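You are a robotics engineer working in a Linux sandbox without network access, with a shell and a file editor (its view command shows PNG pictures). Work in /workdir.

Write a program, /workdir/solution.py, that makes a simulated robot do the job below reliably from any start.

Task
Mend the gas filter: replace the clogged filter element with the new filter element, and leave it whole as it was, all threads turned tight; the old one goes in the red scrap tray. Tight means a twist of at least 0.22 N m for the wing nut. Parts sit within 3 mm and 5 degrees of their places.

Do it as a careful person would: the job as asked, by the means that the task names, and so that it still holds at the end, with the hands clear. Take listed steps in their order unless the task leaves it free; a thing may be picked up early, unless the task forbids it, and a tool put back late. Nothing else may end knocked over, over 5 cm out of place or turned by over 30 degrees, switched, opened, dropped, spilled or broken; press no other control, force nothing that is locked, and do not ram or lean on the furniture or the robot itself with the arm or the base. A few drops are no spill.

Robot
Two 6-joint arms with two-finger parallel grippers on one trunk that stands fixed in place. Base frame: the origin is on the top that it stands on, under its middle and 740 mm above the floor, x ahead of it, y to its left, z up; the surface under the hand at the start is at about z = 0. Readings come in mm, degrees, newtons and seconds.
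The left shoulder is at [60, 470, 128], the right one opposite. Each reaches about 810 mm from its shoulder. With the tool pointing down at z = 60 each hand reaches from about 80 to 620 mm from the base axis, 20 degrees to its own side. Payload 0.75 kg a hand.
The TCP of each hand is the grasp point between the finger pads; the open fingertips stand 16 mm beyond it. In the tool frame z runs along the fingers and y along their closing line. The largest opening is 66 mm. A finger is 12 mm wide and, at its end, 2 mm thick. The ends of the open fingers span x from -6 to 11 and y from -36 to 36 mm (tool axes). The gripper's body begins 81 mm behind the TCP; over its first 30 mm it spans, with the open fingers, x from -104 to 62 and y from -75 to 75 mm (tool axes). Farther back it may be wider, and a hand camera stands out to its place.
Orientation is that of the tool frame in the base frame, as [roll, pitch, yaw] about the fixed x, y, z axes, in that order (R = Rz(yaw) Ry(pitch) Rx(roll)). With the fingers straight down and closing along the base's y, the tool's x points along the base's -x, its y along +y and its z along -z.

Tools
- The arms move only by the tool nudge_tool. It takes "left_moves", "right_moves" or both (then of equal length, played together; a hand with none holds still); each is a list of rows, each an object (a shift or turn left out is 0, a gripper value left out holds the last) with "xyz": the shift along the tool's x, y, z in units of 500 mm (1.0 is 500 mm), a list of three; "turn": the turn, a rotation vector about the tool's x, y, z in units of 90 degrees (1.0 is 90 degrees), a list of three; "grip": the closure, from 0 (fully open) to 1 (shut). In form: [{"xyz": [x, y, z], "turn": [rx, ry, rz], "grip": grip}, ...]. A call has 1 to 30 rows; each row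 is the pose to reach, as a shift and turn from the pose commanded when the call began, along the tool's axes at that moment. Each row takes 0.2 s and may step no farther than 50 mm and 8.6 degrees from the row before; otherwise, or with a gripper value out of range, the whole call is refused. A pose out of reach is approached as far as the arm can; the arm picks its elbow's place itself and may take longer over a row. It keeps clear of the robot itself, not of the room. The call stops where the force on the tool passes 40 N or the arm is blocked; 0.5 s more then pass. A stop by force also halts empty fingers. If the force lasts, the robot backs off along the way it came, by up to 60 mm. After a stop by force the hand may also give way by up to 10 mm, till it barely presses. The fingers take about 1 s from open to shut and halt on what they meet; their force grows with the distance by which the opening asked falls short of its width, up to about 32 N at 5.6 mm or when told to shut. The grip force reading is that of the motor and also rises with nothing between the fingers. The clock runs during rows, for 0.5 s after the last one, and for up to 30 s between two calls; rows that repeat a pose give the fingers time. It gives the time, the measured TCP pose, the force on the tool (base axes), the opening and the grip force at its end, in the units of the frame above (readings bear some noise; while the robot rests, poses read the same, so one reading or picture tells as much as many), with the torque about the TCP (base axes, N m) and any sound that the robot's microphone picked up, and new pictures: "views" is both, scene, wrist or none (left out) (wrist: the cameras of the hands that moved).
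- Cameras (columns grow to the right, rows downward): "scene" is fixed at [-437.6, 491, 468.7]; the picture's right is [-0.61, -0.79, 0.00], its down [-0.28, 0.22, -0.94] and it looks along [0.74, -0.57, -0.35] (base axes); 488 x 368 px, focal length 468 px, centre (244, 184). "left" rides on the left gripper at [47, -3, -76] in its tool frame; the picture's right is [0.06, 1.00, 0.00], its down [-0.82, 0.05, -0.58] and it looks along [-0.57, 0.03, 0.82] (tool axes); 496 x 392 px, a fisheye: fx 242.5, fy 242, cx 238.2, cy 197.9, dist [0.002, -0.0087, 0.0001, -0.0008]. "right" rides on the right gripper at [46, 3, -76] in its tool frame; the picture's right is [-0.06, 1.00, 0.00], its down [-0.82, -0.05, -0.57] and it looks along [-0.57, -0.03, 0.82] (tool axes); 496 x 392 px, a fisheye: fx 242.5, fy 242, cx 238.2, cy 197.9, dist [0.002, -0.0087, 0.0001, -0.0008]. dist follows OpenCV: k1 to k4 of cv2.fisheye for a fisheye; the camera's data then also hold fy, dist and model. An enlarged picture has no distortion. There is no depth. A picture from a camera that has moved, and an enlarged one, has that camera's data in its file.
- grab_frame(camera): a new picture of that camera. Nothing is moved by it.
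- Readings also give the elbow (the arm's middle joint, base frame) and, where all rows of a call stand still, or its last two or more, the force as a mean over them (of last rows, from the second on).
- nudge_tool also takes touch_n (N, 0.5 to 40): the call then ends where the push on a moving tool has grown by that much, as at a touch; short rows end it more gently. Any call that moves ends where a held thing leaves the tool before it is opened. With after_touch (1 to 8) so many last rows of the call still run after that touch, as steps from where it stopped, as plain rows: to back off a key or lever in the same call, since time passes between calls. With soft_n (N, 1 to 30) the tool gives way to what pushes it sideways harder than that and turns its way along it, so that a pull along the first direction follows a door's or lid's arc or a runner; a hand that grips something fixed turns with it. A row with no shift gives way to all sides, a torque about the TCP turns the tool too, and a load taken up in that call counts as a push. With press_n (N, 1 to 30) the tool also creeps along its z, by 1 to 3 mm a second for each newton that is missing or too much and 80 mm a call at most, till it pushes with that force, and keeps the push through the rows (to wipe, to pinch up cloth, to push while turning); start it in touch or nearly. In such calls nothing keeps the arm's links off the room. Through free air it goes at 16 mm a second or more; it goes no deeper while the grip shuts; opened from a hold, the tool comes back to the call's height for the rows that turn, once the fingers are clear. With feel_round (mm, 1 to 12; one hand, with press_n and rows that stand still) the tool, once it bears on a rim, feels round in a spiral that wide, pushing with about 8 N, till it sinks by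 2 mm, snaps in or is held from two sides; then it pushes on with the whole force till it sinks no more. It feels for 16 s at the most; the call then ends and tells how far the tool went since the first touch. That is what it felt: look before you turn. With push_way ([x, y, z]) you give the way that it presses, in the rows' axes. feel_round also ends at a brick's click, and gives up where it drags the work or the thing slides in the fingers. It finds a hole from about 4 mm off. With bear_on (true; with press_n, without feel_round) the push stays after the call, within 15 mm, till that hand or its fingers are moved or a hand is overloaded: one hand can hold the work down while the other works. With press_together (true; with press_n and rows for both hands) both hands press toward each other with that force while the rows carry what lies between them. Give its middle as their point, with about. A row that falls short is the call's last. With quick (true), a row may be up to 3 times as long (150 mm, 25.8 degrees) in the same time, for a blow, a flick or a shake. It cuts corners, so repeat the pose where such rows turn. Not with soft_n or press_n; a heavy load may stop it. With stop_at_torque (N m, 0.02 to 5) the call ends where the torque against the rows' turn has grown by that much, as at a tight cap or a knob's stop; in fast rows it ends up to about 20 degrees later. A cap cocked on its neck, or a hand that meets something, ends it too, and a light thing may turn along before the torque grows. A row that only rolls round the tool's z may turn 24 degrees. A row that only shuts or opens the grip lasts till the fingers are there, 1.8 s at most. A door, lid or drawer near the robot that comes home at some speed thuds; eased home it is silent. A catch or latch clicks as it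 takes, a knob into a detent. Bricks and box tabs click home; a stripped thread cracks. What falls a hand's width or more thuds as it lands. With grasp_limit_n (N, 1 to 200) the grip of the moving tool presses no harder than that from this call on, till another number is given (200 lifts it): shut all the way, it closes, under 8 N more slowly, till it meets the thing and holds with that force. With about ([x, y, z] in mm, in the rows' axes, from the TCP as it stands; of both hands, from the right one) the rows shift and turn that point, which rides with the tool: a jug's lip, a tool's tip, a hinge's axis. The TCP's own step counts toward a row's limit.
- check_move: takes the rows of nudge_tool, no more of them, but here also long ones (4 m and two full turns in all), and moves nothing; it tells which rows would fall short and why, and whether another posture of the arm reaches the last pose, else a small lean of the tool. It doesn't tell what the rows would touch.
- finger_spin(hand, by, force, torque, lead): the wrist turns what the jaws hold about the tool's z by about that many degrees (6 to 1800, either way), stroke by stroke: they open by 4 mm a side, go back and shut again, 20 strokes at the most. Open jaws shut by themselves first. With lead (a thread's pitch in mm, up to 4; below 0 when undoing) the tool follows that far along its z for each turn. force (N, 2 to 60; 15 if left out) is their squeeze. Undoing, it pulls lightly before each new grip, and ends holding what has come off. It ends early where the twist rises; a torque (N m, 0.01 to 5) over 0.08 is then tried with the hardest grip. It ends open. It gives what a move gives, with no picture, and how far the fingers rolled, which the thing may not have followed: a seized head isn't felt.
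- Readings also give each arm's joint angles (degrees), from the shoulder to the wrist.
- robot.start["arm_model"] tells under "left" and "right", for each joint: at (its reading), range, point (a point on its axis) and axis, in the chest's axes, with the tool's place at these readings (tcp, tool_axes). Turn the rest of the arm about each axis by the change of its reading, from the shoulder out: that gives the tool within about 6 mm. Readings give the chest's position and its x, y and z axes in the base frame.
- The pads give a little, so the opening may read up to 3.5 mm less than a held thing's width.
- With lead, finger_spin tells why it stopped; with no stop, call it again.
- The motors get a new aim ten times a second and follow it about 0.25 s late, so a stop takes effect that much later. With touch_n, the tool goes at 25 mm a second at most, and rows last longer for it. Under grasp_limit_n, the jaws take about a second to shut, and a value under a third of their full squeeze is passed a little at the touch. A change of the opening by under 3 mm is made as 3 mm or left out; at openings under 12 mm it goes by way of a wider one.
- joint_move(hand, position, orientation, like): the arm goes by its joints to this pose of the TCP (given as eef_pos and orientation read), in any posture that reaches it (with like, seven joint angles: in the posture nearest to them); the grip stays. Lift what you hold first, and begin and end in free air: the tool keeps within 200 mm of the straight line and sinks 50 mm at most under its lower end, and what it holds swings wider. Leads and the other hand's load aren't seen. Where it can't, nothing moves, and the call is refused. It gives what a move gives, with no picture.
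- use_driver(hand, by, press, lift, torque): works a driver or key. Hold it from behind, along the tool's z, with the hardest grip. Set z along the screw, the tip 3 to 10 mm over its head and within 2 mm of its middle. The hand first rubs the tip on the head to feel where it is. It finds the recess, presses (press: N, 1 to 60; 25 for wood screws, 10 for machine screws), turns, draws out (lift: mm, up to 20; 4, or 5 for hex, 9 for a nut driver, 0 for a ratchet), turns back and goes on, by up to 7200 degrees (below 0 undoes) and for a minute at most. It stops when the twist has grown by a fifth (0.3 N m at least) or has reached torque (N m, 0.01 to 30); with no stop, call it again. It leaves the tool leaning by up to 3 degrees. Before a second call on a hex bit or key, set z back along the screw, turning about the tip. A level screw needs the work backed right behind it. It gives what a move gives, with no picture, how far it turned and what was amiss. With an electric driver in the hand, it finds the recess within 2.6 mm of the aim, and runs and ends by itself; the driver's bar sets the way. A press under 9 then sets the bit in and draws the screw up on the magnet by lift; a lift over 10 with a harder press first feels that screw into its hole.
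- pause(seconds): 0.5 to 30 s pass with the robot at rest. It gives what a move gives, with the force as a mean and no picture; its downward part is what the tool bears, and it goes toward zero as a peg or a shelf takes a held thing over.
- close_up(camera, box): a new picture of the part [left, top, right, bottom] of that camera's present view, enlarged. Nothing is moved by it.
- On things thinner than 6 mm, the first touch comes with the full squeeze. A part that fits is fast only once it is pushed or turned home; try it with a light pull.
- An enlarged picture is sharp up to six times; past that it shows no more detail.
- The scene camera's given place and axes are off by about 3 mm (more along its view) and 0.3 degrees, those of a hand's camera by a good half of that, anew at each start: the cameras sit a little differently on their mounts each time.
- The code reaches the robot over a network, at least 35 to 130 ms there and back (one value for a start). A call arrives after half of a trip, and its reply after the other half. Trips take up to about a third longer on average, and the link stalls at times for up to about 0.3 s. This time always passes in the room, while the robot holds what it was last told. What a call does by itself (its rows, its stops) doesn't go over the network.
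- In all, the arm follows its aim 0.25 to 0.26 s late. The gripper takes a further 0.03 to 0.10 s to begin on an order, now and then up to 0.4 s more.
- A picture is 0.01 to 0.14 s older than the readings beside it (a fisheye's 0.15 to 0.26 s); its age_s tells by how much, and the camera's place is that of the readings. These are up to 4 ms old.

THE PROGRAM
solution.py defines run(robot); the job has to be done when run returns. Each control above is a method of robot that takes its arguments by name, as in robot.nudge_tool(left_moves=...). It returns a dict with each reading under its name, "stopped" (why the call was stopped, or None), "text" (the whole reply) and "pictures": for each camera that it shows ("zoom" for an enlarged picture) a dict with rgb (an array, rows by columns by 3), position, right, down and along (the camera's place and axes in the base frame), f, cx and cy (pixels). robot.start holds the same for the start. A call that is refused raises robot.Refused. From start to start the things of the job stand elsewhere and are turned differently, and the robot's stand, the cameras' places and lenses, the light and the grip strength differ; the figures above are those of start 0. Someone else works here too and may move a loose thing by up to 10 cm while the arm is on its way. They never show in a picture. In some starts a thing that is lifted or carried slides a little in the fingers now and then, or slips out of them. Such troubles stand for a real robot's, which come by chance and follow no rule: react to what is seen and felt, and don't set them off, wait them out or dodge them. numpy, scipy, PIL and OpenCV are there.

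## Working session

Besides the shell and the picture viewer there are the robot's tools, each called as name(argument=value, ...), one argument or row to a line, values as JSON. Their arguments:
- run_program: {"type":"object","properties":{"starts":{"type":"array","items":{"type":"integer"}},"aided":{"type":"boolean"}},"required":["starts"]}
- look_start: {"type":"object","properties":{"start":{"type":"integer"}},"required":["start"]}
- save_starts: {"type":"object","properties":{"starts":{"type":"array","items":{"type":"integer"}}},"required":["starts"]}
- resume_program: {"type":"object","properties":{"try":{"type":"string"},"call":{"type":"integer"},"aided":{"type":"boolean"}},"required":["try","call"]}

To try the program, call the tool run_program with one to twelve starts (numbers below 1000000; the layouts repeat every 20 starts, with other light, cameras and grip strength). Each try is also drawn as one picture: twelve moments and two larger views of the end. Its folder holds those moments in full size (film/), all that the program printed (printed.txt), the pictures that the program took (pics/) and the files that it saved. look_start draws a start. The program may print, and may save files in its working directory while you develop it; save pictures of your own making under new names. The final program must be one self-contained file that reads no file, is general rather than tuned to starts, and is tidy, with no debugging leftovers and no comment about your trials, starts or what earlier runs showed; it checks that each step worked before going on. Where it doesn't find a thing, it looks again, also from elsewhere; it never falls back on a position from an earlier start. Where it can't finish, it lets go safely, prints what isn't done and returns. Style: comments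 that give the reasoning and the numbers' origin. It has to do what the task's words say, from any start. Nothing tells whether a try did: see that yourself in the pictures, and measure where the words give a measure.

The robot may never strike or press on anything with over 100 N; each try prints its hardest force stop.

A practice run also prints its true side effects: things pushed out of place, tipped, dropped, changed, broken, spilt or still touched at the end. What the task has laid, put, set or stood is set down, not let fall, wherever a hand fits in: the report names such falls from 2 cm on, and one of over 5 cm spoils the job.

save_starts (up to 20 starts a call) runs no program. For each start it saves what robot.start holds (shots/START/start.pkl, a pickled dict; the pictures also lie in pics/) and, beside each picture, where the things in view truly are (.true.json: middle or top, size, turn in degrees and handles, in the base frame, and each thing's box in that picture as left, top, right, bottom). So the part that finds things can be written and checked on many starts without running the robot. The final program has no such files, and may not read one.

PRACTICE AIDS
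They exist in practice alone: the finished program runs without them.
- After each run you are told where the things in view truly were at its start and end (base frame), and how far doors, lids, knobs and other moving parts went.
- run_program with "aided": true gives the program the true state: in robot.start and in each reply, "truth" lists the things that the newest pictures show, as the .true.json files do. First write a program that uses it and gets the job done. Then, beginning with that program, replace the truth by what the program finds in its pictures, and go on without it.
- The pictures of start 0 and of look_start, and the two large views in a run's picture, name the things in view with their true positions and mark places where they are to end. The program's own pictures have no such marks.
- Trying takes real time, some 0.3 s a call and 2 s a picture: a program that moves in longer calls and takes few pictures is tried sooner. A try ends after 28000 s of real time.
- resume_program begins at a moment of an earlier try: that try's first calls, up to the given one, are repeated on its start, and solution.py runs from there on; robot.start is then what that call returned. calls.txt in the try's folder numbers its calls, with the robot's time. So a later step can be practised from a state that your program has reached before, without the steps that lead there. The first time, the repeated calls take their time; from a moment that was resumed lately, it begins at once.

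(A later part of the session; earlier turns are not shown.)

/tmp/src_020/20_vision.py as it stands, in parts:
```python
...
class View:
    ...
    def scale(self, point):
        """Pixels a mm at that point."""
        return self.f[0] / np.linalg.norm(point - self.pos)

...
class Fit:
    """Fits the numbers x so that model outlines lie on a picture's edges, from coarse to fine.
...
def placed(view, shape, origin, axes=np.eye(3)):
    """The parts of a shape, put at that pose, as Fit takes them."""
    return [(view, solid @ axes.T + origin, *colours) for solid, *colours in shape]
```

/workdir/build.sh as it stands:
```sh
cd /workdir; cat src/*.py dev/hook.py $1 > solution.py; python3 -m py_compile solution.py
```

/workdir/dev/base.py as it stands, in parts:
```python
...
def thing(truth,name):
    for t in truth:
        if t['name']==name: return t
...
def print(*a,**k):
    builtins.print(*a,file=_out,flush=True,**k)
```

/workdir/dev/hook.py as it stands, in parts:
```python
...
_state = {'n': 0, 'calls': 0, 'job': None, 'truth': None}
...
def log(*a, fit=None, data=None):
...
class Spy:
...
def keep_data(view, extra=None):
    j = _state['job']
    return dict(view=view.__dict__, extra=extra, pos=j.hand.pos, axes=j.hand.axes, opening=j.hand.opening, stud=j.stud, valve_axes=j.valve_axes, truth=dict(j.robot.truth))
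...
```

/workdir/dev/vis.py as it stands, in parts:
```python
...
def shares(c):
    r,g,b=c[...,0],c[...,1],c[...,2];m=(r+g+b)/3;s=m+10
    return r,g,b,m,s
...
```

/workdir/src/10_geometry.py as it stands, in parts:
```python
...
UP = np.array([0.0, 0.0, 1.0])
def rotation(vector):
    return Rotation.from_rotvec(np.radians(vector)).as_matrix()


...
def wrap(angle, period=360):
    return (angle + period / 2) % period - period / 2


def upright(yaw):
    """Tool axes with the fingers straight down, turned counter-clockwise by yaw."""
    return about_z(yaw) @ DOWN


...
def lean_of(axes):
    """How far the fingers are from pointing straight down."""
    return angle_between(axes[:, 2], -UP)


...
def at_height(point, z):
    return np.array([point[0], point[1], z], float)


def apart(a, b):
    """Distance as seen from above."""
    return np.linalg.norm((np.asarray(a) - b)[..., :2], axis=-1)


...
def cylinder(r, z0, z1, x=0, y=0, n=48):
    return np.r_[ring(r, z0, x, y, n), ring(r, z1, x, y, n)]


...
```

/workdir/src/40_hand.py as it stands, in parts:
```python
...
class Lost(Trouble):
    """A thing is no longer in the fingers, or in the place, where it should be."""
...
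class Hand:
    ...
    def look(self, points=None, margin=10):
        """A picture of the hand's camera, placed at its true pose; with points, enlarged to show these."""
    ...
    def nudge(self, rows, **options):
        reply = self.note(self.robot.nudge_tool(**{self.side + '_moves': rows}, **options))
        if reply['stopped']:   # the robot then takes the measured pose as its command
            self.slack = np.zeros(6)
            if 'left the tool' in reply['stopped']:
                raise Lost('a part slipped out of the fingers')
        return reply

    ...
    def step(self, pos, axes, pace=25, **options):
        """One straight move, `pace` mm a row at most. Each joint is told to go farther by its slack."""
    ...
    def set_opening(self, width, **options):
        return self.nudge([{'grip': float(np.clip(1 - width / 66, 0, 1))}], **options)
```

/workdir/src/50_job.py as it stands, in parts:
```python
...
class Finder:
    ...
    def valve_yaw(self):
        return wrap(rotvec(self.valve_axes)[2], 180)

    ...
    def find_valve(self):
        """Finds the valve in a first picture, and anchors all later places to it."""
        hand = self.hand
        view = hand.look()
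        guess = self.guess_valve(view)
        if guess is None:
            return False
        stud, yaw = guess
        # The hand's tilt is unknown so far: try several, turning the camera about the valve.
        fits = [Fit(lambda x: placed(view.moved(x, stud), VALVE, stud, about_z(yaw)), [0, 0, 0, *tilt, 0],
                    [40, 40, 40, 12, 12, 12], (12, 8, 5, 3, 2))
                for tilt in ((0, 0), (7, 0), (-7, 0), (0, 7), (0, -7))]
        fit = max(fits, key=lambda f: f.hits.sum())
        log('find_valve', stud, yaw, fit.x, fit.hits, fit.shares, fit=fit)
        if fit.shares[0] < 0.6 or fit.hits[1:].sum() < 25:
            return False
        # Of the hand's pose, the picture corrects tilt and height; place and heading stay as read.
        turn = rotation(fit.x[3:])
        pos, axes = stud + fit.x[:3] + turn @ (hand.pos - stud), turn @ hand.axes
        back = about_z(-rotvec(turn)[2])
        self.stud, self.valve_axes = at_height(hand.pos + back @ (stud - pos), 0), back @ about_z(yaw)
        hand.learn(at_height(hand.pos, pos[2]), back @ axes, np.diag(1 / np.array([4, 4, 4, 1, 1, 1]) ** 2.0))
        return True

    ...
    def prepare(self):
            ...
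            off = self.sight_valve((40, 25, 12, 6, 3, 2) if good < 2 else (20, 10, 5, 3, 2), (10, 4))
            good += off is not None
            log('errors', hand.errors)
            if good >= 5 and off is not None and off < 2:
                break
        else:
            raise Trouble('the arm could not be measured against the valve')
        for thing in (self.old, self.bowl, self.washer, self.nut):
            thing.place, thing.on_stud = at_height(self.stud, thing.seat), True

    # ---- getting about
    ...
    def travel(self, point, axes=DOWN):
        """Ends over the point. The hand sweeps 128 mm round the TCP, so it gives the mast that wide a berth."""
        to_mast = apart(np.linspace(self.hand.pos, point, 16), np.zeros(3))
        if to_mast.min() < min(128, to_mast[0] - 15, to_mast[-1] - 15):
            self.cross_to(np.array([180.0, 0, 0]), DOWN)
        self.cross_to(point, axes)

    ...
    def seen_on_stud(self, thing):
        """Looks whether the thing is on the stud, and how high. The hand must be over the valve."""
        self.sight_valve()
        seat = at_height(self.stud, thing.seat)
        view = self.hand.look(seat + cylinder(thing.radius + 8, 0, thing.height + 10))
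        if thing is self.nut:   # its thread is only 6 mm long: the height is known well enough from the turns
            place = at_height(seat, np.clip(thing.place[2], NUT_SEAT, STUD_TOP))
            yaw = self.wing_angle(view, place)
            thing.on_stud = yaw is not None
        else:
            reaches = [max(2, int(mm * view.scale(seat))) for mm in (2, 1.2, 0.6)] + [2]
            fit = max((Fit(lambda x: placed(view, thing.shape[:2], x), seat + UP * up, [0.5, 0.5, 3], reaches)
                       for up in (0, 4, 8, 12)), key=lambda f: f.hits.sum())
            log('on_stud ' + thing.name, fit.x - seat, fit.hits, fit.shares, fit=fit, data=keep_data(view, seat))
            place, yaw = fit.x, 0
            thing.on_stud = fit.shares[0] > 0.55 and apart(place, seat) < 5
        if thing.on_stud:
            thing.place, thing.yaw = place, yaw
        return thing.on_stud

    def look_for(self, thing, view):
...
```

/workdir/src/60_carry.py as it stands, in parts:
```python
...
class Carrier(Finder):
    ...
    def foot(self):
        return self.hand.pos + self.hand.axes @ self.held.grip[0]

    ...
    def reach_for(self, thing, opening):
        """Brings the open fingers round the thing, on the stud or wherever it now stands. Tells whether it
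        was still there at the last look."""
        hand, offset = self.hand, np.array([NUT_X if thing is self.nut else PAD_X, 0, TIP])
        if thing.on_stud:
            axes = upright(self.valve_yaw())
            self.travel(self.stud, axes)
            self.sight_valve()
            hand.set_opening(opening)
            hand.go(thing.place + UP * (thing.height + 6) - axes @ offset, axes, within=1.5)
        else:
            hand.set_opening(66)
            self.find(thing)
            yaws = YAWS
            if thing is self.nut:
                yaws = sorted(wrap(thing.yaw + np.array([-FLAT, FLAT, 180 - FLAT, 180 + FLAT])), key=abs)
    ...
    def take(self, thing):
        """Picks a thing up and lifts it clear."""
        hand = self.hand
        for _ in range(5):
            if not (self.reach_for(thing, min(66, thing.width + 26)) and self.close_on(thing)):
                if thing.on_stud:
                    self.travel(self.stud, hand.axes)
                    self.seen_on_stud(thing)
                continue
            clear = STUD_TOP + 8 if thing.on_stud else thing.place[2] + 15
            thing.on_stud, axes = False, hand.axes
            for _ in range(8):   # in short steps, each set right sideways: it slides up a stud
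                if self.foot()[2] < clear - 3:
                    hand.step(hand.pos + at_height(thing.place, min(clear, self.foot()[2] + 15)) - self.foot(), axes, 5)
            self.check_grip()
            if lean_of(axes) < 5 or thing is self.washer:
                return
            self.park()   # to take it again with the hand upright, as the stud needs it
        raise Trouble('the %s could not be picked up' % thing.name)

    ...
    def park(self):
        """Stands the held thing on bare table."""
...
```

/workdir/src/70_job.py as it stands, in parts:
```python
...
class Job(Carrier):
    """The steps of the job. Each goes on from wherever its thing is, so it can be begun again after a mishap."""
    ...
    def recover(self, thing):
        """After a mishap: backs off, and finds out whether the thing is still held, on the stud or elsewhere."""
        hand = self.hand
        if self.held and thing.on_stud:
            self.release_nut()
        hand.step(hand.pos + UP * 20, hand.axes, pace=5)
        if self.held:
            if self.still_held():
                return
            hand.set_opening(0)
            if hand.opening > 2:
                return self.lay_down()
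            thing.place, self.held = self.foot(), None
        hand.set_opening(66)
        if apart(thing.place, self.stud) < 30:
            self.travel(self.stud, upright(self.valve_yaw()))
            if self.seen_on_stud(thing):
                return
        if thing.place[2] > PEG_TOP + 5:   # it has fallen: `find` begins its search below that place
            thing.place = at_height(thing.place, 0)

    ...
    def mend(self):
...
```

```bash
cd /workdir && python3 - <<'EOF'
def sub(f,a,b):
    s=open(f).read(); assert s.count(a)==1,(f,a,s.count(a)); open(f,'w').write(s.replace(a,b))
sub('src/50_job.py','''            place, yaw = fit.x, 0
            thing.on_stud = fit.shares[0] > 0.55 and apart(place, seat) < 5
        if thing.on_stud:
            thing.place, thing.yaw = place, yaw
        return thing.on_stud
''','''            place, yaw = fit.x, self.valve_yaw()
            thing.on_stud = fit.shares[0] > 0.55 and apart(place, seat) < 5
        if thing.on_stud:
            thing.place, thing.yaw = place, yaw
        return thing.on_stud

    def seen_hanging(self, thing):
        """Looks whether a thing that has slipped hangs askew on the stud. If so, its yaw is the one at which
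        the closing jaws set it upright."""
        seat, top = at_height(self.stud, thing.seat), UP * thing.shape[0][0][:, 2].max()
        view = self.hand.look(seat + cylinder(thing.radius + 14, 0, thing.height + thing.entry - thing.seat + 8))
        reaches = [max(2, int(mm * view.scale(seat))) for mm in (8, 4, 2.4, 1.2, 0.6)] + [2]

        def scene(x):   # it tilts about the middle of its top
            axes = rotation([*x[3:], 0])
            return placed(view, thing.shape[:2], x[:3] + top - axes @ top, axes)
        fit = max((Fit(scene, [*at_height(seat, z), 0, 0], [6, 6, 4, 5, 5], reaches)
                   for z in np.arange(thing.seat, thing.entry + 14, 7)), key=lambda f: f.hits.sum())
        log('hanging ' + thing.name, fit.x[:3] - seat, fit.x[3:], fit.hits, fit.shares, fit=fit, data=keep_data(view, seat))
        thing.on_stud = fit.shares[0] > 0.6 and apart(fit.x[:3], seat) < 20
        if thing.on_stud:
            thing.place, thing.yaw = fit.x[:3], wrap(np.degrees(np.arctan2(fit.x[4], fit.x[3])), 180)
        return thing.on_stud
''')
sub('src/50_job.py','''            thing.place, thing.on_stud = at_height(self.stud, thing.seat), True
''','''            thing.place, thing.yaw, thing.on_stud = at_height(self.stud, thing.seat), self.valve_yaw(), True
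''')
sub('src/60_carry.py','''            axes = upright(self.valve_yaw())
            self.travel(self.stud, axes)
''','''            axes = upright(thing.yaw)
            self.travel(self.stud, axes)
''')
sub('src/60_carry.py','''        hand = self.hand
        for _ in range(5):
            if not (self.reach_for''','''        hand, parked = self.hand, False
        for _ in range(5):
            if not (self.reach_for''')
sub('src/60_carry.py','''            if lean_of(axes) < 5 or thing is self.washer:
                return
            self.park()   # to take it again with the hand upright, as the stud needs it
''','''            if lean_of(axes) < 5 or thing is self.washer or parked:
                return
            self.park()   # to take it again with the hand upright, as suits the stud best
            parked = True
''')
sub('src/70_job.py','''            if self.seen_on_stud(thing):
                return
        if thing.place[2]''','''            if self.seen_on_stud(thing) or thing is not self.nut and self.seen_hanging(thing):
                return
        if thing.place[2]''')
EOF
cat > dev/t_52.py <<'EOF'
def run(robot):
    robot=Spy(robot)
    job=Job(robot);_state['job']=job
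    try:
        job.mend()
    except Exception as e:
        log(traceback.format_exc());print('CRASH',repr(e)[:200])
EOF
sh build.sh dev/main.py
```

```text
(no output)
```

run_program(
  starts=[44,45,52,74,101,102,103,106,107,108,109,111],
)

```text
start 44: the program ran to its end; ended at 720 s after 554 calls; force stops 0; side effects: none; picture: runs/024_start44/film.png
truly, at the start (base frame, mm): new filter element middle [158.0, -249.0, 16.0], turned 173.0 degrees; filter bowl middle [170.0, -110.0, 77.0], turned -90.0 degrees; red fibre washer middle [170.0, -110.0, 101.0], turned -90.0 degrees; wing nut middle [170.0, -110.0, 112.0], turned -90.0 degrees; scrap top [108.0, 181.0, 4.0], turned -55.0 degrees; washer stand middle [230.0, -350.0, 13.0], turned -90.0 degrees; pipe tee middle [560.0, 450.0, 24.0], turned -65.0 degrees; length of timber middle [560.0, -570.0, 19.0], turned -94.0 degrees
truly, at the end (base frame, mm): filter bowl middle [170.0, -110.0, 77.0], turned -90.0 degrees; red fibre washer middle [171.0, -109.0, 101.0], turned -91.0 degrees; wing nut middle [170.0, -110.0, 112.0], turned -11.0 degrees; clogged filter element middle [110.0, 180.0, 20.0], turned -30.0 degrees; scrap top [108.0, 181.0, 4.0], turned -55.0 degrees; washer stand middle [229.0, -351.0, 13.0], turned -90.0 degrees; leaflet middle [361.0, 20.0, 133.0], turned -95.0 degrees; pipe tee middle [560.0, 450.0, 24.0], turned -65.0 degrees; red scrap tray middle [108.0, 181.0, 15.0], turned -55.0 degrees
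The wing nut is tight, with a twist of about 0.40 N m.
The filter is mended.

start 45: the program ran to its end; ended at 694 s after 572 calls; force stops 0; side effects: none; picture: runs/024_start45/film.png
truly, at the start (base frame, mm): new filter element middle [89.0, -261.0, 16.0], turned 122.0 degrees; filter bowl middle [220.0, -60.0, 77.0], turned -90.0 degrees; red fibre washer middle [220.0, -60.0, 101.0], turned -90.0 degrees; wing nut middle [220.0, -60.0, 112.0], turned -90.0 degrees; scrap top [121.0, 240.0, 4.0], turned -107.0 degrees; leaflet middle [470.0, 65.0, 133.0], turned -96.0 degrees; washer stand middle [280.0, -300.0, 13.0], turned -90.0 degrees; red scrap tray middle [121.0, 240.0, 15.0], turned -107.0 degrees
truly, at the end (base frame, mm): filter bowl middle [220.0, -59.0, 77.0], turned -91.0 degrees; red fibre washer middle [220.0, -61.0, 101.0], turned -92.0 degrees; wing nut middle [220.0, -60.0, 112.0], turned -15.0 degrees; clogged filter element middle [116.0, 244.0, 20.0], turned -179.0 degrees; scrap top [119.0, 236.0, 4.0], turned -106.0 degrees; washer stand middle [279.0, -301.0, 13.0], turned -90.0 degrees; leaflet middle [470.0, 65.0, 133.0], turned -96.0 degrees; red scrap tray middle [119.0, 236.0, 15.0], turned -106.0 degrees; pipe tee middle [611.0, 500.0, 24.0], turned -65.0 degrees
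The wing nut is tight, with a twist of about 0.40 N m.
The filter is mended.

start 52: the program ran to its end; ended at 767 s after 634 calls; force stops 0; side effects: none; picture: runs/024_start52/film.png
truly, at the start (base frame, mm): new filter element middle [264.0, -180.0, 16.0], turned 39.0 degrees; filter bowl middle [170.0, -160.0, 77.0], turned -90.0 degrees; red fibre washer middle [170.0, -160.0, 101.0], turned -90.0 degrees; wing nut middle [170.0, -160.0, 112.0], turned -90.0 degrees; washer stand middle [230.0, -400.0, 13.0], turned -90.0 degrees; pipe tee middle [561.0, 400.0, 24.0], turned -65.0 degrees; leaflet middle [446.0, -144.0, 133.0], turned -103.0 degrees; length of timber middle [560.0, -620.0, 19.0], turned -94.0 degrees
truly, at the end (base frame, mm): filter bowl middle [169.0, -160.0, 77.0], turned -90.0 degrees; red fibre washer middle [170.0, -159.0, 101.0], turned -90.0 degrees; wing nut middle [170.0, -160.0, 112.0], turned -6.0 degrees; clogged filter element middle [128.0, 134.0, 20.0], turned -92.0 degrees; scrap top [126.0, 131.0, 4.0], turned -76.0 degrees; washer stand middle [230.0, -400.0, 13.0], turned -90.0 degrees; pipe tee middle [561.0, 400.0, 24.0], turned -65.0 degrees; leaflet middle [446.0, -144.0, 133.0], turned -103.0 degrees; red scrap tray middle [126.0, 131.0, 15.0], turned -76.0 degrees
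The wing nut is tight, with a twist of about 0.36 N m.
The filter is mended.

start 74: the program ran to its end; ended at 731 s after 599 calls; force stops 0; side effects: none; picture: runs/024_start74/film.png
truly, at the start (base frame, mm): new filter element middle [227.0, -148.0, 16.0], turned -49.0 degrees; filter bowl middle [270.0, 40.0, 77.0], turned -90.0 degrees; red fibre washer middle [270.0, 40.0, 101.0], turned -90.0 degrees; wing nut middle [270.0, 40.0, 112.0], turned -90.0 degrees; scrap top [139.0, 223.0, 4.0], turned -122.0 degrees; washer stand middle [330.0, -200.0, 13.0], turned -90.0 degrees; red scrap tray middle [139.0, 223.0, 15.0], turned -122.0 degrees; leaflet middle [568.0, 137.0, 133.0], turned -73.0 degrees
truly, at the end (base frame, mm): new filter element middle [270.0, 40.0, 70.0], turned -50.0 degrees; filter bowl middle [270.0, 40.0, 77.0], turned -95.0 degrees; red fibre washer middle [269.0, 40.0, 101.0], turned -95.0 degrees; wing nut middle [270.0, 40.0, 112.0], turned -9.0 degrees; clogged filter element middle [140.0, 225.0, 20.0], turned 14.0 degrees; scrap top [138.0, 223.0, 4.0], turned -122.0 degrees; washer stand middle [330.0, -201.0, 13.0], turned -90.0 degrees; leaflet middle [568.0, 137.0, 133.0], turned -73.0 degrees; red scrap tray middle [138.0, 223.0, 15.0], turned -122.0 degrees
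The wing nut is tight, with a twist of about 0.38 N m.
The filter is mended.

start 101: the program ran to its end; ended at 759 s after 575 calls; force stops 0; side effects: none; picture: runs/024_start101/film.png
truly, at the start (base frame, mm): new filter element middle [173.0, -227.0, 16.0], turned -140.0 degrees; filter bowl middle [170.0, -60.0, 77.0], turned -90.0 degrees; red fibre washer middle [170.0, -60.0, 101.0], turned -90.0 degrees; wing nut middle [170.0, -60.0, 112.0], turned -90.0 degrees; scrap top [102.0, 165.0, 4.0], turned -111.0 degrees; leaflet middle [421.0, -52.0, 133.0], turned -88.0 degrees; washer stand middle [230.0, -300.0, 13.0], turned -90.0 degrees; red scrap tray middle [102.0, 165.0, 15.0], turned -111.0 degrees; length of timber middle [560.0, -520.0, 19.0], turned -94.0 degrees
truly, at the end (base frame, mm): new filter element middle [170.0, -59.0, 70.0], turned -142.0 degrees; filter bowl middle [170.0, -60.0, 77.0], turned -15.0 degrees; red fibre washer middle [170.0, -59.0, 101.0], turned -88.0 degrees; wing nut middle [170.0, -60.0, 112.0], turned 1.0 degrees; clogged filter element middle [102.0, 160.0, 20.0], turned -74.0 degrees; scrap top [102.0, 165.0, 4.0], turned -111.0 degrees; washer stand middle [231.0, -300.0, 13.0], turned -90.0 degrees; leaflet middle [421.0, -52.0, 133.0], turned -88.0 degrees; red scrap tray middle [102.0, 165.0, 15.0], turned -111.0 degrees
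The wing nut is tight, with a twist of about 0.37 N m.
The filter is mended.

start 102: the program ran to its end; ended at 726 s after 582 calls; force stops 0; side effects: none; picture: runs/024_start102/film.png
truly, at the start (base frame, mm): new filter element middle [169.0, -346.0, 16.0], turned 70.0 degrees; filter bowl middle [220.0, -160.0, 77.0], turned -90.0 degrees; red fibre washer middle [220.0, -160.0, 101.0], turned -90.0 degrees; wing nut middle [220.0, -160.0, 112.0], turned -90.0 degrees; scrap top [194.0, 79.0, 4.0], turned -115.0 degrees; washer stand middle [280.0, -400.0, 13.0], turned -90.0 degrees; pipe tee middle [611.0, 400.0, 24.0], turned -65.0 degrees
truly, at the end (base frame, mm): filter bowl middle [221.0, -160.0, 77.0], turned -91.0 degrees; red fibre washer middle [221.0, -159.0, 101.0], turned -86.0 degrees; wing nut middle [220.0, -160.0, 112.0], turned 164.0 degrees; clogged filter element middle [195.0, 84.0, 20.0], turned -90.0 degrees; scrap top [194.0, 79.0, 4.0], turned -115.0 degrees; washer stand middle [280.0, -401.0, 13.0], turned -90.0 degrees; leaflet middle [511.0, -67.0, 133.0], turned -71.0 degrees; red scrap tray middle [194.0, 79.0, 15.0], turned -115.0 degrees; pipe tee middle [611.0, 400.0, 24.0], turned -65.0 degrees
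The wing nut is tight, with a twist of about 0.39 N m.
The filter is mended.

start 103: the program ran to its end; ended at 701 s after 581 calls; force stops 0; side effects: none; picture: runs/024_start103/film.png
truly, at the start (base frame, mm): new filter element middle [308.0, -163.0, 16.0], turned -82.0 degrees; filter bowl middle [270.0, -60.0, 77.0], turned -90.0 degrees; red fibre washer middle [270.0, -60.0, 101.0], turned -90.0 degrees; wing nut middle [270.0, -60.0, 112.0], turned -90.0 degrees; scrap top [316.0, 162.0, 4.0], turned -79.0 degrees; red scrap tray middle [316.0, 162.0, 15.0], turned -79.0 degrees; leaflet middle [538.0, 60.0, 133.0], turned -79.0 degrees; washer stand middle [330.0, -300.0, 13.0], turned -90.0 degrees
truly, at the end (base frame, mm): new filter element middle [270.0, -60.0, 70.0], turned -13.0 degrees; filter bowl middle [270.0, -61.0, 77.0], turned -90.0 degrees; red fibre washer middle [269.0, -61.0, 101.0], turned -92.0 degrees; wing nut middle [270.0, -60.0, 112.0], turned -30.0 degrees; clogged filter element middle [317.0, 160.0, 20.0], turned -35.0 degrees; scrap top [315.0, 161.0, 4.0], turned -79.0 degrees; washer stand middle [330.0, -299.0, 13.0], turned -90.0 degrees; leaflet middle [538.0, 60.0, 133.0], turned -79.0 degrees; red scrap tray middle [315.0, 161.0, 15.0], turned -79.0 degrees
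The wing nut is tight, with a twist of about 0.36 N m.
The filter is mended.

start 106: the program ran to its end; ended at 673 s after 553 calls; force stops 0; side effects: none; picture: runs/024_start106/film.png
truly, at the start (base frame, mm): new filter element middle [92.0, -67.0, 16.0], turned 54.0 degrees; filter bowl middle [220.0, -110.0, 77.0], turned -90.0 degrees; red fibre washer middle [220.0, -110.0, 101.0], turned -90.0 degrees; wing nut middle [220.0, -110.0, 112.0], turned -90.0 degrees; washer stand middle [280.0, -350.0, 13.0], turned -90.0 degrees; pipe tee middle [611.0, 450.0, 24.0], turned -65.0 degrees; leaflet middle [483.0, -11.0, 133.0], turned -82.0 degrees
truly, at the end (base frame, mm): filter bowl middle [220.0, -110.0, 77.0], turned -90.0 degrees; red fibre washer middle [220.0, -110.0, 101.0], turned -90.0 degrees; wing nut middle [220.0, -110.0, 112.0], turned -15.0 degrees; clogged filter element middle [121.0, 173.0, 20.0], turned -95.0 degrees; scrap top [125.0, 181.0, 4.0], turned -94.0 degrees; washer stand middle [280.0, -350.0, 13.0], turned -90.0 degrees; pipe tee middle [611.0, 450.0, 24.0], turned -65.0 degrees; leaflet middle [483.0, -11.0, 133.0], turned -82.0 degrees
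The wing nut is tight, with a twist of about 0.38 N m.
The filter is mended.

start 107: the program ran to its end; ended at 772 s after 607 calls; force stops 0; side effects: none; picture: runs/024_start107/film.png
truly, at the start (base frame, mm): new filter element middle [180.0, -336.0, 16.0], turned 58.0 degrees; filter bowl middle [170.0, -160.0, 77.0], turned -90.0 degrees; red fibre washer middle [170.0, -160.0, 101.0], turned -90.0 degrees; wing nut middle [170.0, -160.0, 112.0], turned -90.0 degrees; scrap top [170.0, 98.0, 4.0], turned -94.0 degrees; washer stand middle [230.0, -400.0, 13.0], turned -90.0 degrees; leaflet middle [417.0, -75.0, 133.0], turned -83.0 degrees; pipe tee middle [560.0, 400.0, 24.0], turned -65.0 degrees
truly, at the end (base frame, mm): filter bowl middle [171.0, -160.0, 77.0], turned -90.0 degrees; red fibre washer middle [170.0, -159.0, 101.0], turned 22.0 degrees; wing nut middle [170.0, -160.0, 112.0], turned -6.0 degrees; clogged filter element middle [174.0, 104.0, 20.0], turned -109.0 degrees; scrap top [170.0, 98.0, 4.0], turned -94.0 degrees; washer stand middle [231.0, -400.0, 13.0], turned -90.0 degrees; leaflet middle [417.0, -75.0, 133.0], turned -83.0 degrees; pipe tee middle [560.0, 400.0, 24.0], turned -65.0 degrees; red scrap tray middle [170.0, 98.0, 15.0], turned -94.0 degrees
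The wing nut is tight, with a twist of about 0.40 N m.
The filter is mended.

start 108: the program ran to its end; ended at 784 s after 584 calls; force stops 0; side effects: none; picture: runs/024_start108/film.png
truly, at the start (base frame, mm): new filter element middle [323.0, -218.0, 16.0], turned -21.0 degrees; filter bowl middle [270.0, -60.0, 77.0], turned -90.0 degrees; red fibre washer middle [270.0, -60.0, 101.0], turned -90.0 degrees; wing nut middle [270.0, -60.0, 112.0], turned -90.0 degrees; scrap top [155.0, 174.0, 4.0], turned -106.0 degrees; washer stand middle [330.0, -300.0, 13.0], turned -90.0 degrees; red scrap tray middle [155.0, 174.0, 15.0], turned -106.0 degrees; leaflet middle [570.0, -78.0, 133.0], turned -77.0 degrees
truly, at the end (base frame, mm): new filter element middle [270.0, -61.0, 70.0], turned -20.0 degrees; filter bowl middle [271.0, -61.0, 77.0], turned -90.0 degrees; red fibre washer middle [270.0, -60.0, 101.0], turned -89.0 degrees; wing nut middle [270.0, -60.0, 112.0], turned -16.0 degrees; clogged filter element middle [154.0, 168.0, 20.0], turned -89.0 degrees; scrap top [155.0, 174.0, 4.0], turned -106.0 degrees; washer stand middle [329.0, -301.0, 13.0], turned -90.0 degrees; leaflet middle [570.0, -78.0, 133.0], turned -77.0 degrees; red scrap tray middle [155.0, 174.0, 15.0], turned -106.0 degrees
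The wing nut is tight, with a twist of about 0.38 N m.
The filter is mended.

start 109: the program ran to its end; ended at 713 s after 577 calls; force stops 0; side effects: none; picture: runs/024_start109/film.png
truly, at the start (base frame, mm): new filter element middle [41.0, -159.0, 16.0], turned -29.0 degrees; filter bowl middle [220.0, -110.0, 77.0], turned -90.0 degrees; red fibre washer middle [220.0, -110.0, 101.0], turned -90.0 degrees; wing nut middle [220.0, -110.0, 112.0], turned -90.0 degrees; scrap top [197.0, 136.0, 4.0], turned -56.0 degrees; washer stand middle [280.0, -350.0, 13.0], turned -90.0 degrees; leaflet middle [500.0, -103.0, 133.0], turned -107.0 degrees; pipe tee middle [611.0, 450.0, 24.0], turned -65.0 degrees; length of timber middle [610.0, -570.0, 19.0], turned -94.0 degrees
truly, at the end (base frame, mm): filter bowl middle [220.0, -110.0, 77.0], turned -91.0 degrees; red fibre washer middle [220.0, -111.0, 101.0], turned -92.0 degrees; wing nut middle [220.0, -110.0, 112.0], turned -12.0 degrees; clogged filter element middle [192.0, 133.0, 20.0], turned -69.0 degrees; scrap top [197.0, 136.0, 4.0], turned -56.0 degrees; washer stand middle [280.0, -349.0, 13.0], turned -90.0 degrees; pipe tee middle [611.0, 450.0, 24.0], turned -65.0 degrees; leaflet middle [500.0, -103.0, 133.0], turned -107.0 degrees; red scrap tray middle [197.0, 136.0, 15.0], turned -56.0 degrees
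The wing nut is tight, with a twist of about 0.37 N m.
The filter is mended.

start 111: the program ran to its end; ended at 714 s after 572 calls; force stops 0; side effects: none; picture: runs/024_start111/film.png
truly, at the start (base frame, mm): new filter element middle [72.0, -127.0, 16.0], turned 34.0 degrees; filter bowl middle [270.0, -60.0, 77.0], turned -90.0 degrees; red fibre washer middle [270.0, -60.0, 101.0], turned -90.0 degrees; wing nut middle [270.0, -60.0, 112.0], turned -90.0 degrees; scrap top [175.0, 186.0, 4.0], turned -91.0 degrees; washer stand middle [330.0, -300.0, 13.0], turned -90.0 degrees; leaflet middle [530.0, -71.0, 133.0], turned -84.0 degrees; red scrap tray middle [175.0, 186.0, 15.0], turned -91.0 degrees
truly, at the end (base frame, mm): new filter element middle [270.0, -60.0, 70.0], turned 34.0 degrees; filter bowl middle [270.0, -60.0, 77.0], turned -85.0 degrees; red fibre washer middle [271.0, -60.0, 101.0], turned -89.0 degrees; wing nut middle [270.0, -60.0, 112.0], turned -16.0 degrees; clogged filter element middle [175.0, 176.0, 20.0], turned -87.0 degrees; scrap top [175.0, 186.0, 4.0], turned -91.0 degrees; washer stand middle [330.0, -300.0, 13.0], turned -90.0 degrees; leaflet middle [530.0, -71.0, 133.0], turned -84.0 degrees; red scrap tray middle [175.0, 186.0, 15.0], turned -91.0 degrees
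The wing nut is tight, with a twist of about 0.37 N m.
The filter is mended.
```

```bash
cd /workdir; python3 dev/sum.py 024; grep -n "log(\|show(\|peek(\|traceback\|keep_data" src/*.py | grep -v "^\S*:\s*\(log\|show\|peek\)(" | cut -c1-170
```

```text
44 score[259] -5.0; tray [0.0]/[0.97]; left 0.06
45 score[266] -28.0; tray [0.0]/[1.0]; left 0.06
52 slide[366] new element -0.0 4.2 -0; lean[302] 10.0; lean[328] 10.18; tray [0.0]/[0.96]; left 0.1
74 score[283] -20.0; tray [0.0]/[1.0]; left 0.07
101 tray [0.0]/[0.92]; left 0.07
102 n_lower 6; over -3.8; tray [0.0]/[1.0]; left 0.08
103 score[277] -14.0; tray [0.0]/[0.99]; left 0.04
106 score[255] 0.0; tray [0.0]/[0.98]; left 0.06
107 tray [0.0]/[0.98]; left 0.09
108 score[276] -2.0; tray [0.0]/[0.97]; left 0.08
109 n_lower 6; tray [0.0]/[0.98]; left 0.08
111 score[266] -8.0; tray [0.0]/[1.0]; left 0.07
src/40_hand.py:213:            if k > 1 and far > 6: log('      miss', k, miss, self.force, self.q)
src/40_hand.py:225:        if 'every' not in text: log('      may_go', text)
src/50_job.py:176:        if needed.max() > height: log('      travel higher', needed.max(), needed[-1])
```

```bash
cd /workdir && cat > dev/head.py <<'EOF'
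"""Mends the gas filter: takes off wing nut, washer and bowl, puts the clogged element in the scrap tray,
fits the new one, and builds the filter up again with the nut tight.

The right hand does all the work, guided by its own camera. Every place is measured against the valve, which is
bolted down; the same pictures teach the program how far the arm's readings are off. Each step is checked by eye
or by feel, and is begun again from wherever its part then is if it did not work.
"""
EOF
cat > dev/tail.py <<'EOF'
def run(robot):
    Job(robot).mend()
EOF
cat > dev/final.py <<'EOF'
# Builds the tidy solution.py: src without the development log calls.
import ast,glob,re,sys
src=''.join(open(f).read().rstrip('\n')+'\n\n\n' for f in sorted(glob.glob('/workdir/src/*.py')))
tree=ast.parse(src);drop=set()
def dbg(n): return isinstance(n,ast.Expr) and isinstance(n.value,ast.Call) and getattr(n.value.func,'id','') in('log','show','peek')
for n in ast.walk(tree):
    if dbg(n) or isinstance(n,ast.If) and not n.orelse and all(dbg(b) for b in n.body): drop|=set(range(n.lineno,n.end_lineno+1))
body=''.join(l for k,l in enumerate(src.splitlines(True),1) if k not in drop)
out=open('/workdir/dev/head.py').read()+body+open('/workdir/dev/tail.py').read()
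tree=ast.parse(out)
assert not re.search(r'\b(log|show|peek|keep_data|traceback|truth)\(',out)
# names that are set but never read, and definitions never used
for f in ast.walk(tree):
    if isinstance(f,ast.FunctionDef):
        st={n.id for n in ast.walk(f) if isinstance(n,ast.Name) and isinstance(n.ctx,ast.Store)}
        ld={n.id for n in ast.walk(f) if isinstance(n,ast.Name) and isinstance(n.ctx,ast.Load)}
        if st-ld-{'_'}: print('unused in',f.name,st-ld-{'_'})
        if not f.name.startswith('__') and f.name!='run' and len(re.findall(r'\b%s\b'%f.name,out))<2: print('never used',f.name)
for k,l in enumerate(out.splitlines(),1):
    if len(l)>120: print('long',k,len(l))
open(sys.argv[1] if len(sys.argv)>1 else '/workdir/solution.py','w').write(out)
print(len(out.splitlines()),'lines')
EOF
python3 dev/final.py; python3 -m pyflakes solution.py 2>&1 | head; python3 -c "import solution"; mkdir -p keep; cp solution.py keep/final_v1.py; cp -r src keep/src_v1
```

```text
1531 lines
python3.13: No module named pyflakes
```

```bash
cd /workdir && cat > dev/t_drop.py <<'EOF'
import re
_S=int(re.search(r'start(\d+)',os.getcwd()).group(1))
class T(Job):
    """Practice only: lets the held part fall once in each chosen step."""
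    done=set();stepname=''
    def see_through(self,thing,step):
        self.k=getattr(self,'k',-1)+1
        return Job.see_through(self,thing,step)
    def cross_to(self,point,axes):
        plan=PLANS[_S]
        if self.held and self.k in plan and self.k not in self.done and apart(point,self.foot())>60:
            self.done.add(self.k);d=plan[self.k];hand=self.hand
            a,b=(self.foot(),point) if apart(self.foot(),self.stud)<apart(point,self.stud) else (point,self.foot())
            u=at_height(b-a,0);u/=np.linalg.norm(u);way=at_height(point-self.foot(),0);way/=np.linalg.norm(way)
            Job.cross_to(self,at_height(a+u*d-way*(12 if d>8 else 0),0),hand.axes)
            s=hand.read_axes.T@way*(8 if d>8 else 0)/500
            try: hand.nudge([{'xyz':list(s*k),'grip':0.0} for k in range(1,4)])
            except Lost: pass
            hand.set_opening(0)
            log('DROP',self.held.name,d,'foot',self.foot(),'rel',self.valve_axes.T@(self.foot()-self.stud))
            raise Lost('test drop')
        return Job.cross_to(self,point,axes)
def run(robot):
    robot=Spy(robot)
    job=T(robot);_state['job']=job
    try:
        job.mend()
    except Exception as e:
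        log(traceback.format_exc());print('CRASH',repr(e)[:200])
PLANS={
 1:{0:110,2:110,4:120,7:110}, 2:{1:130,3:150,5:110,6:130}, 3:{1:120,6:150}, 4:{0:120,3:120,7:120},
 5:{0:0,1:0,2:0,3:0}, 6:{4:0,5:0,6:0,7:0}, 7:{2:5,3:4,4:4,5:6}, 8:{1:3,6:5},
 9:{0:55}, 10:{2:45}, 11:{4:45}, 12:{1:50}}
EOF
sh build.sh dev/t_drop.py
```

```text
(no output)
```

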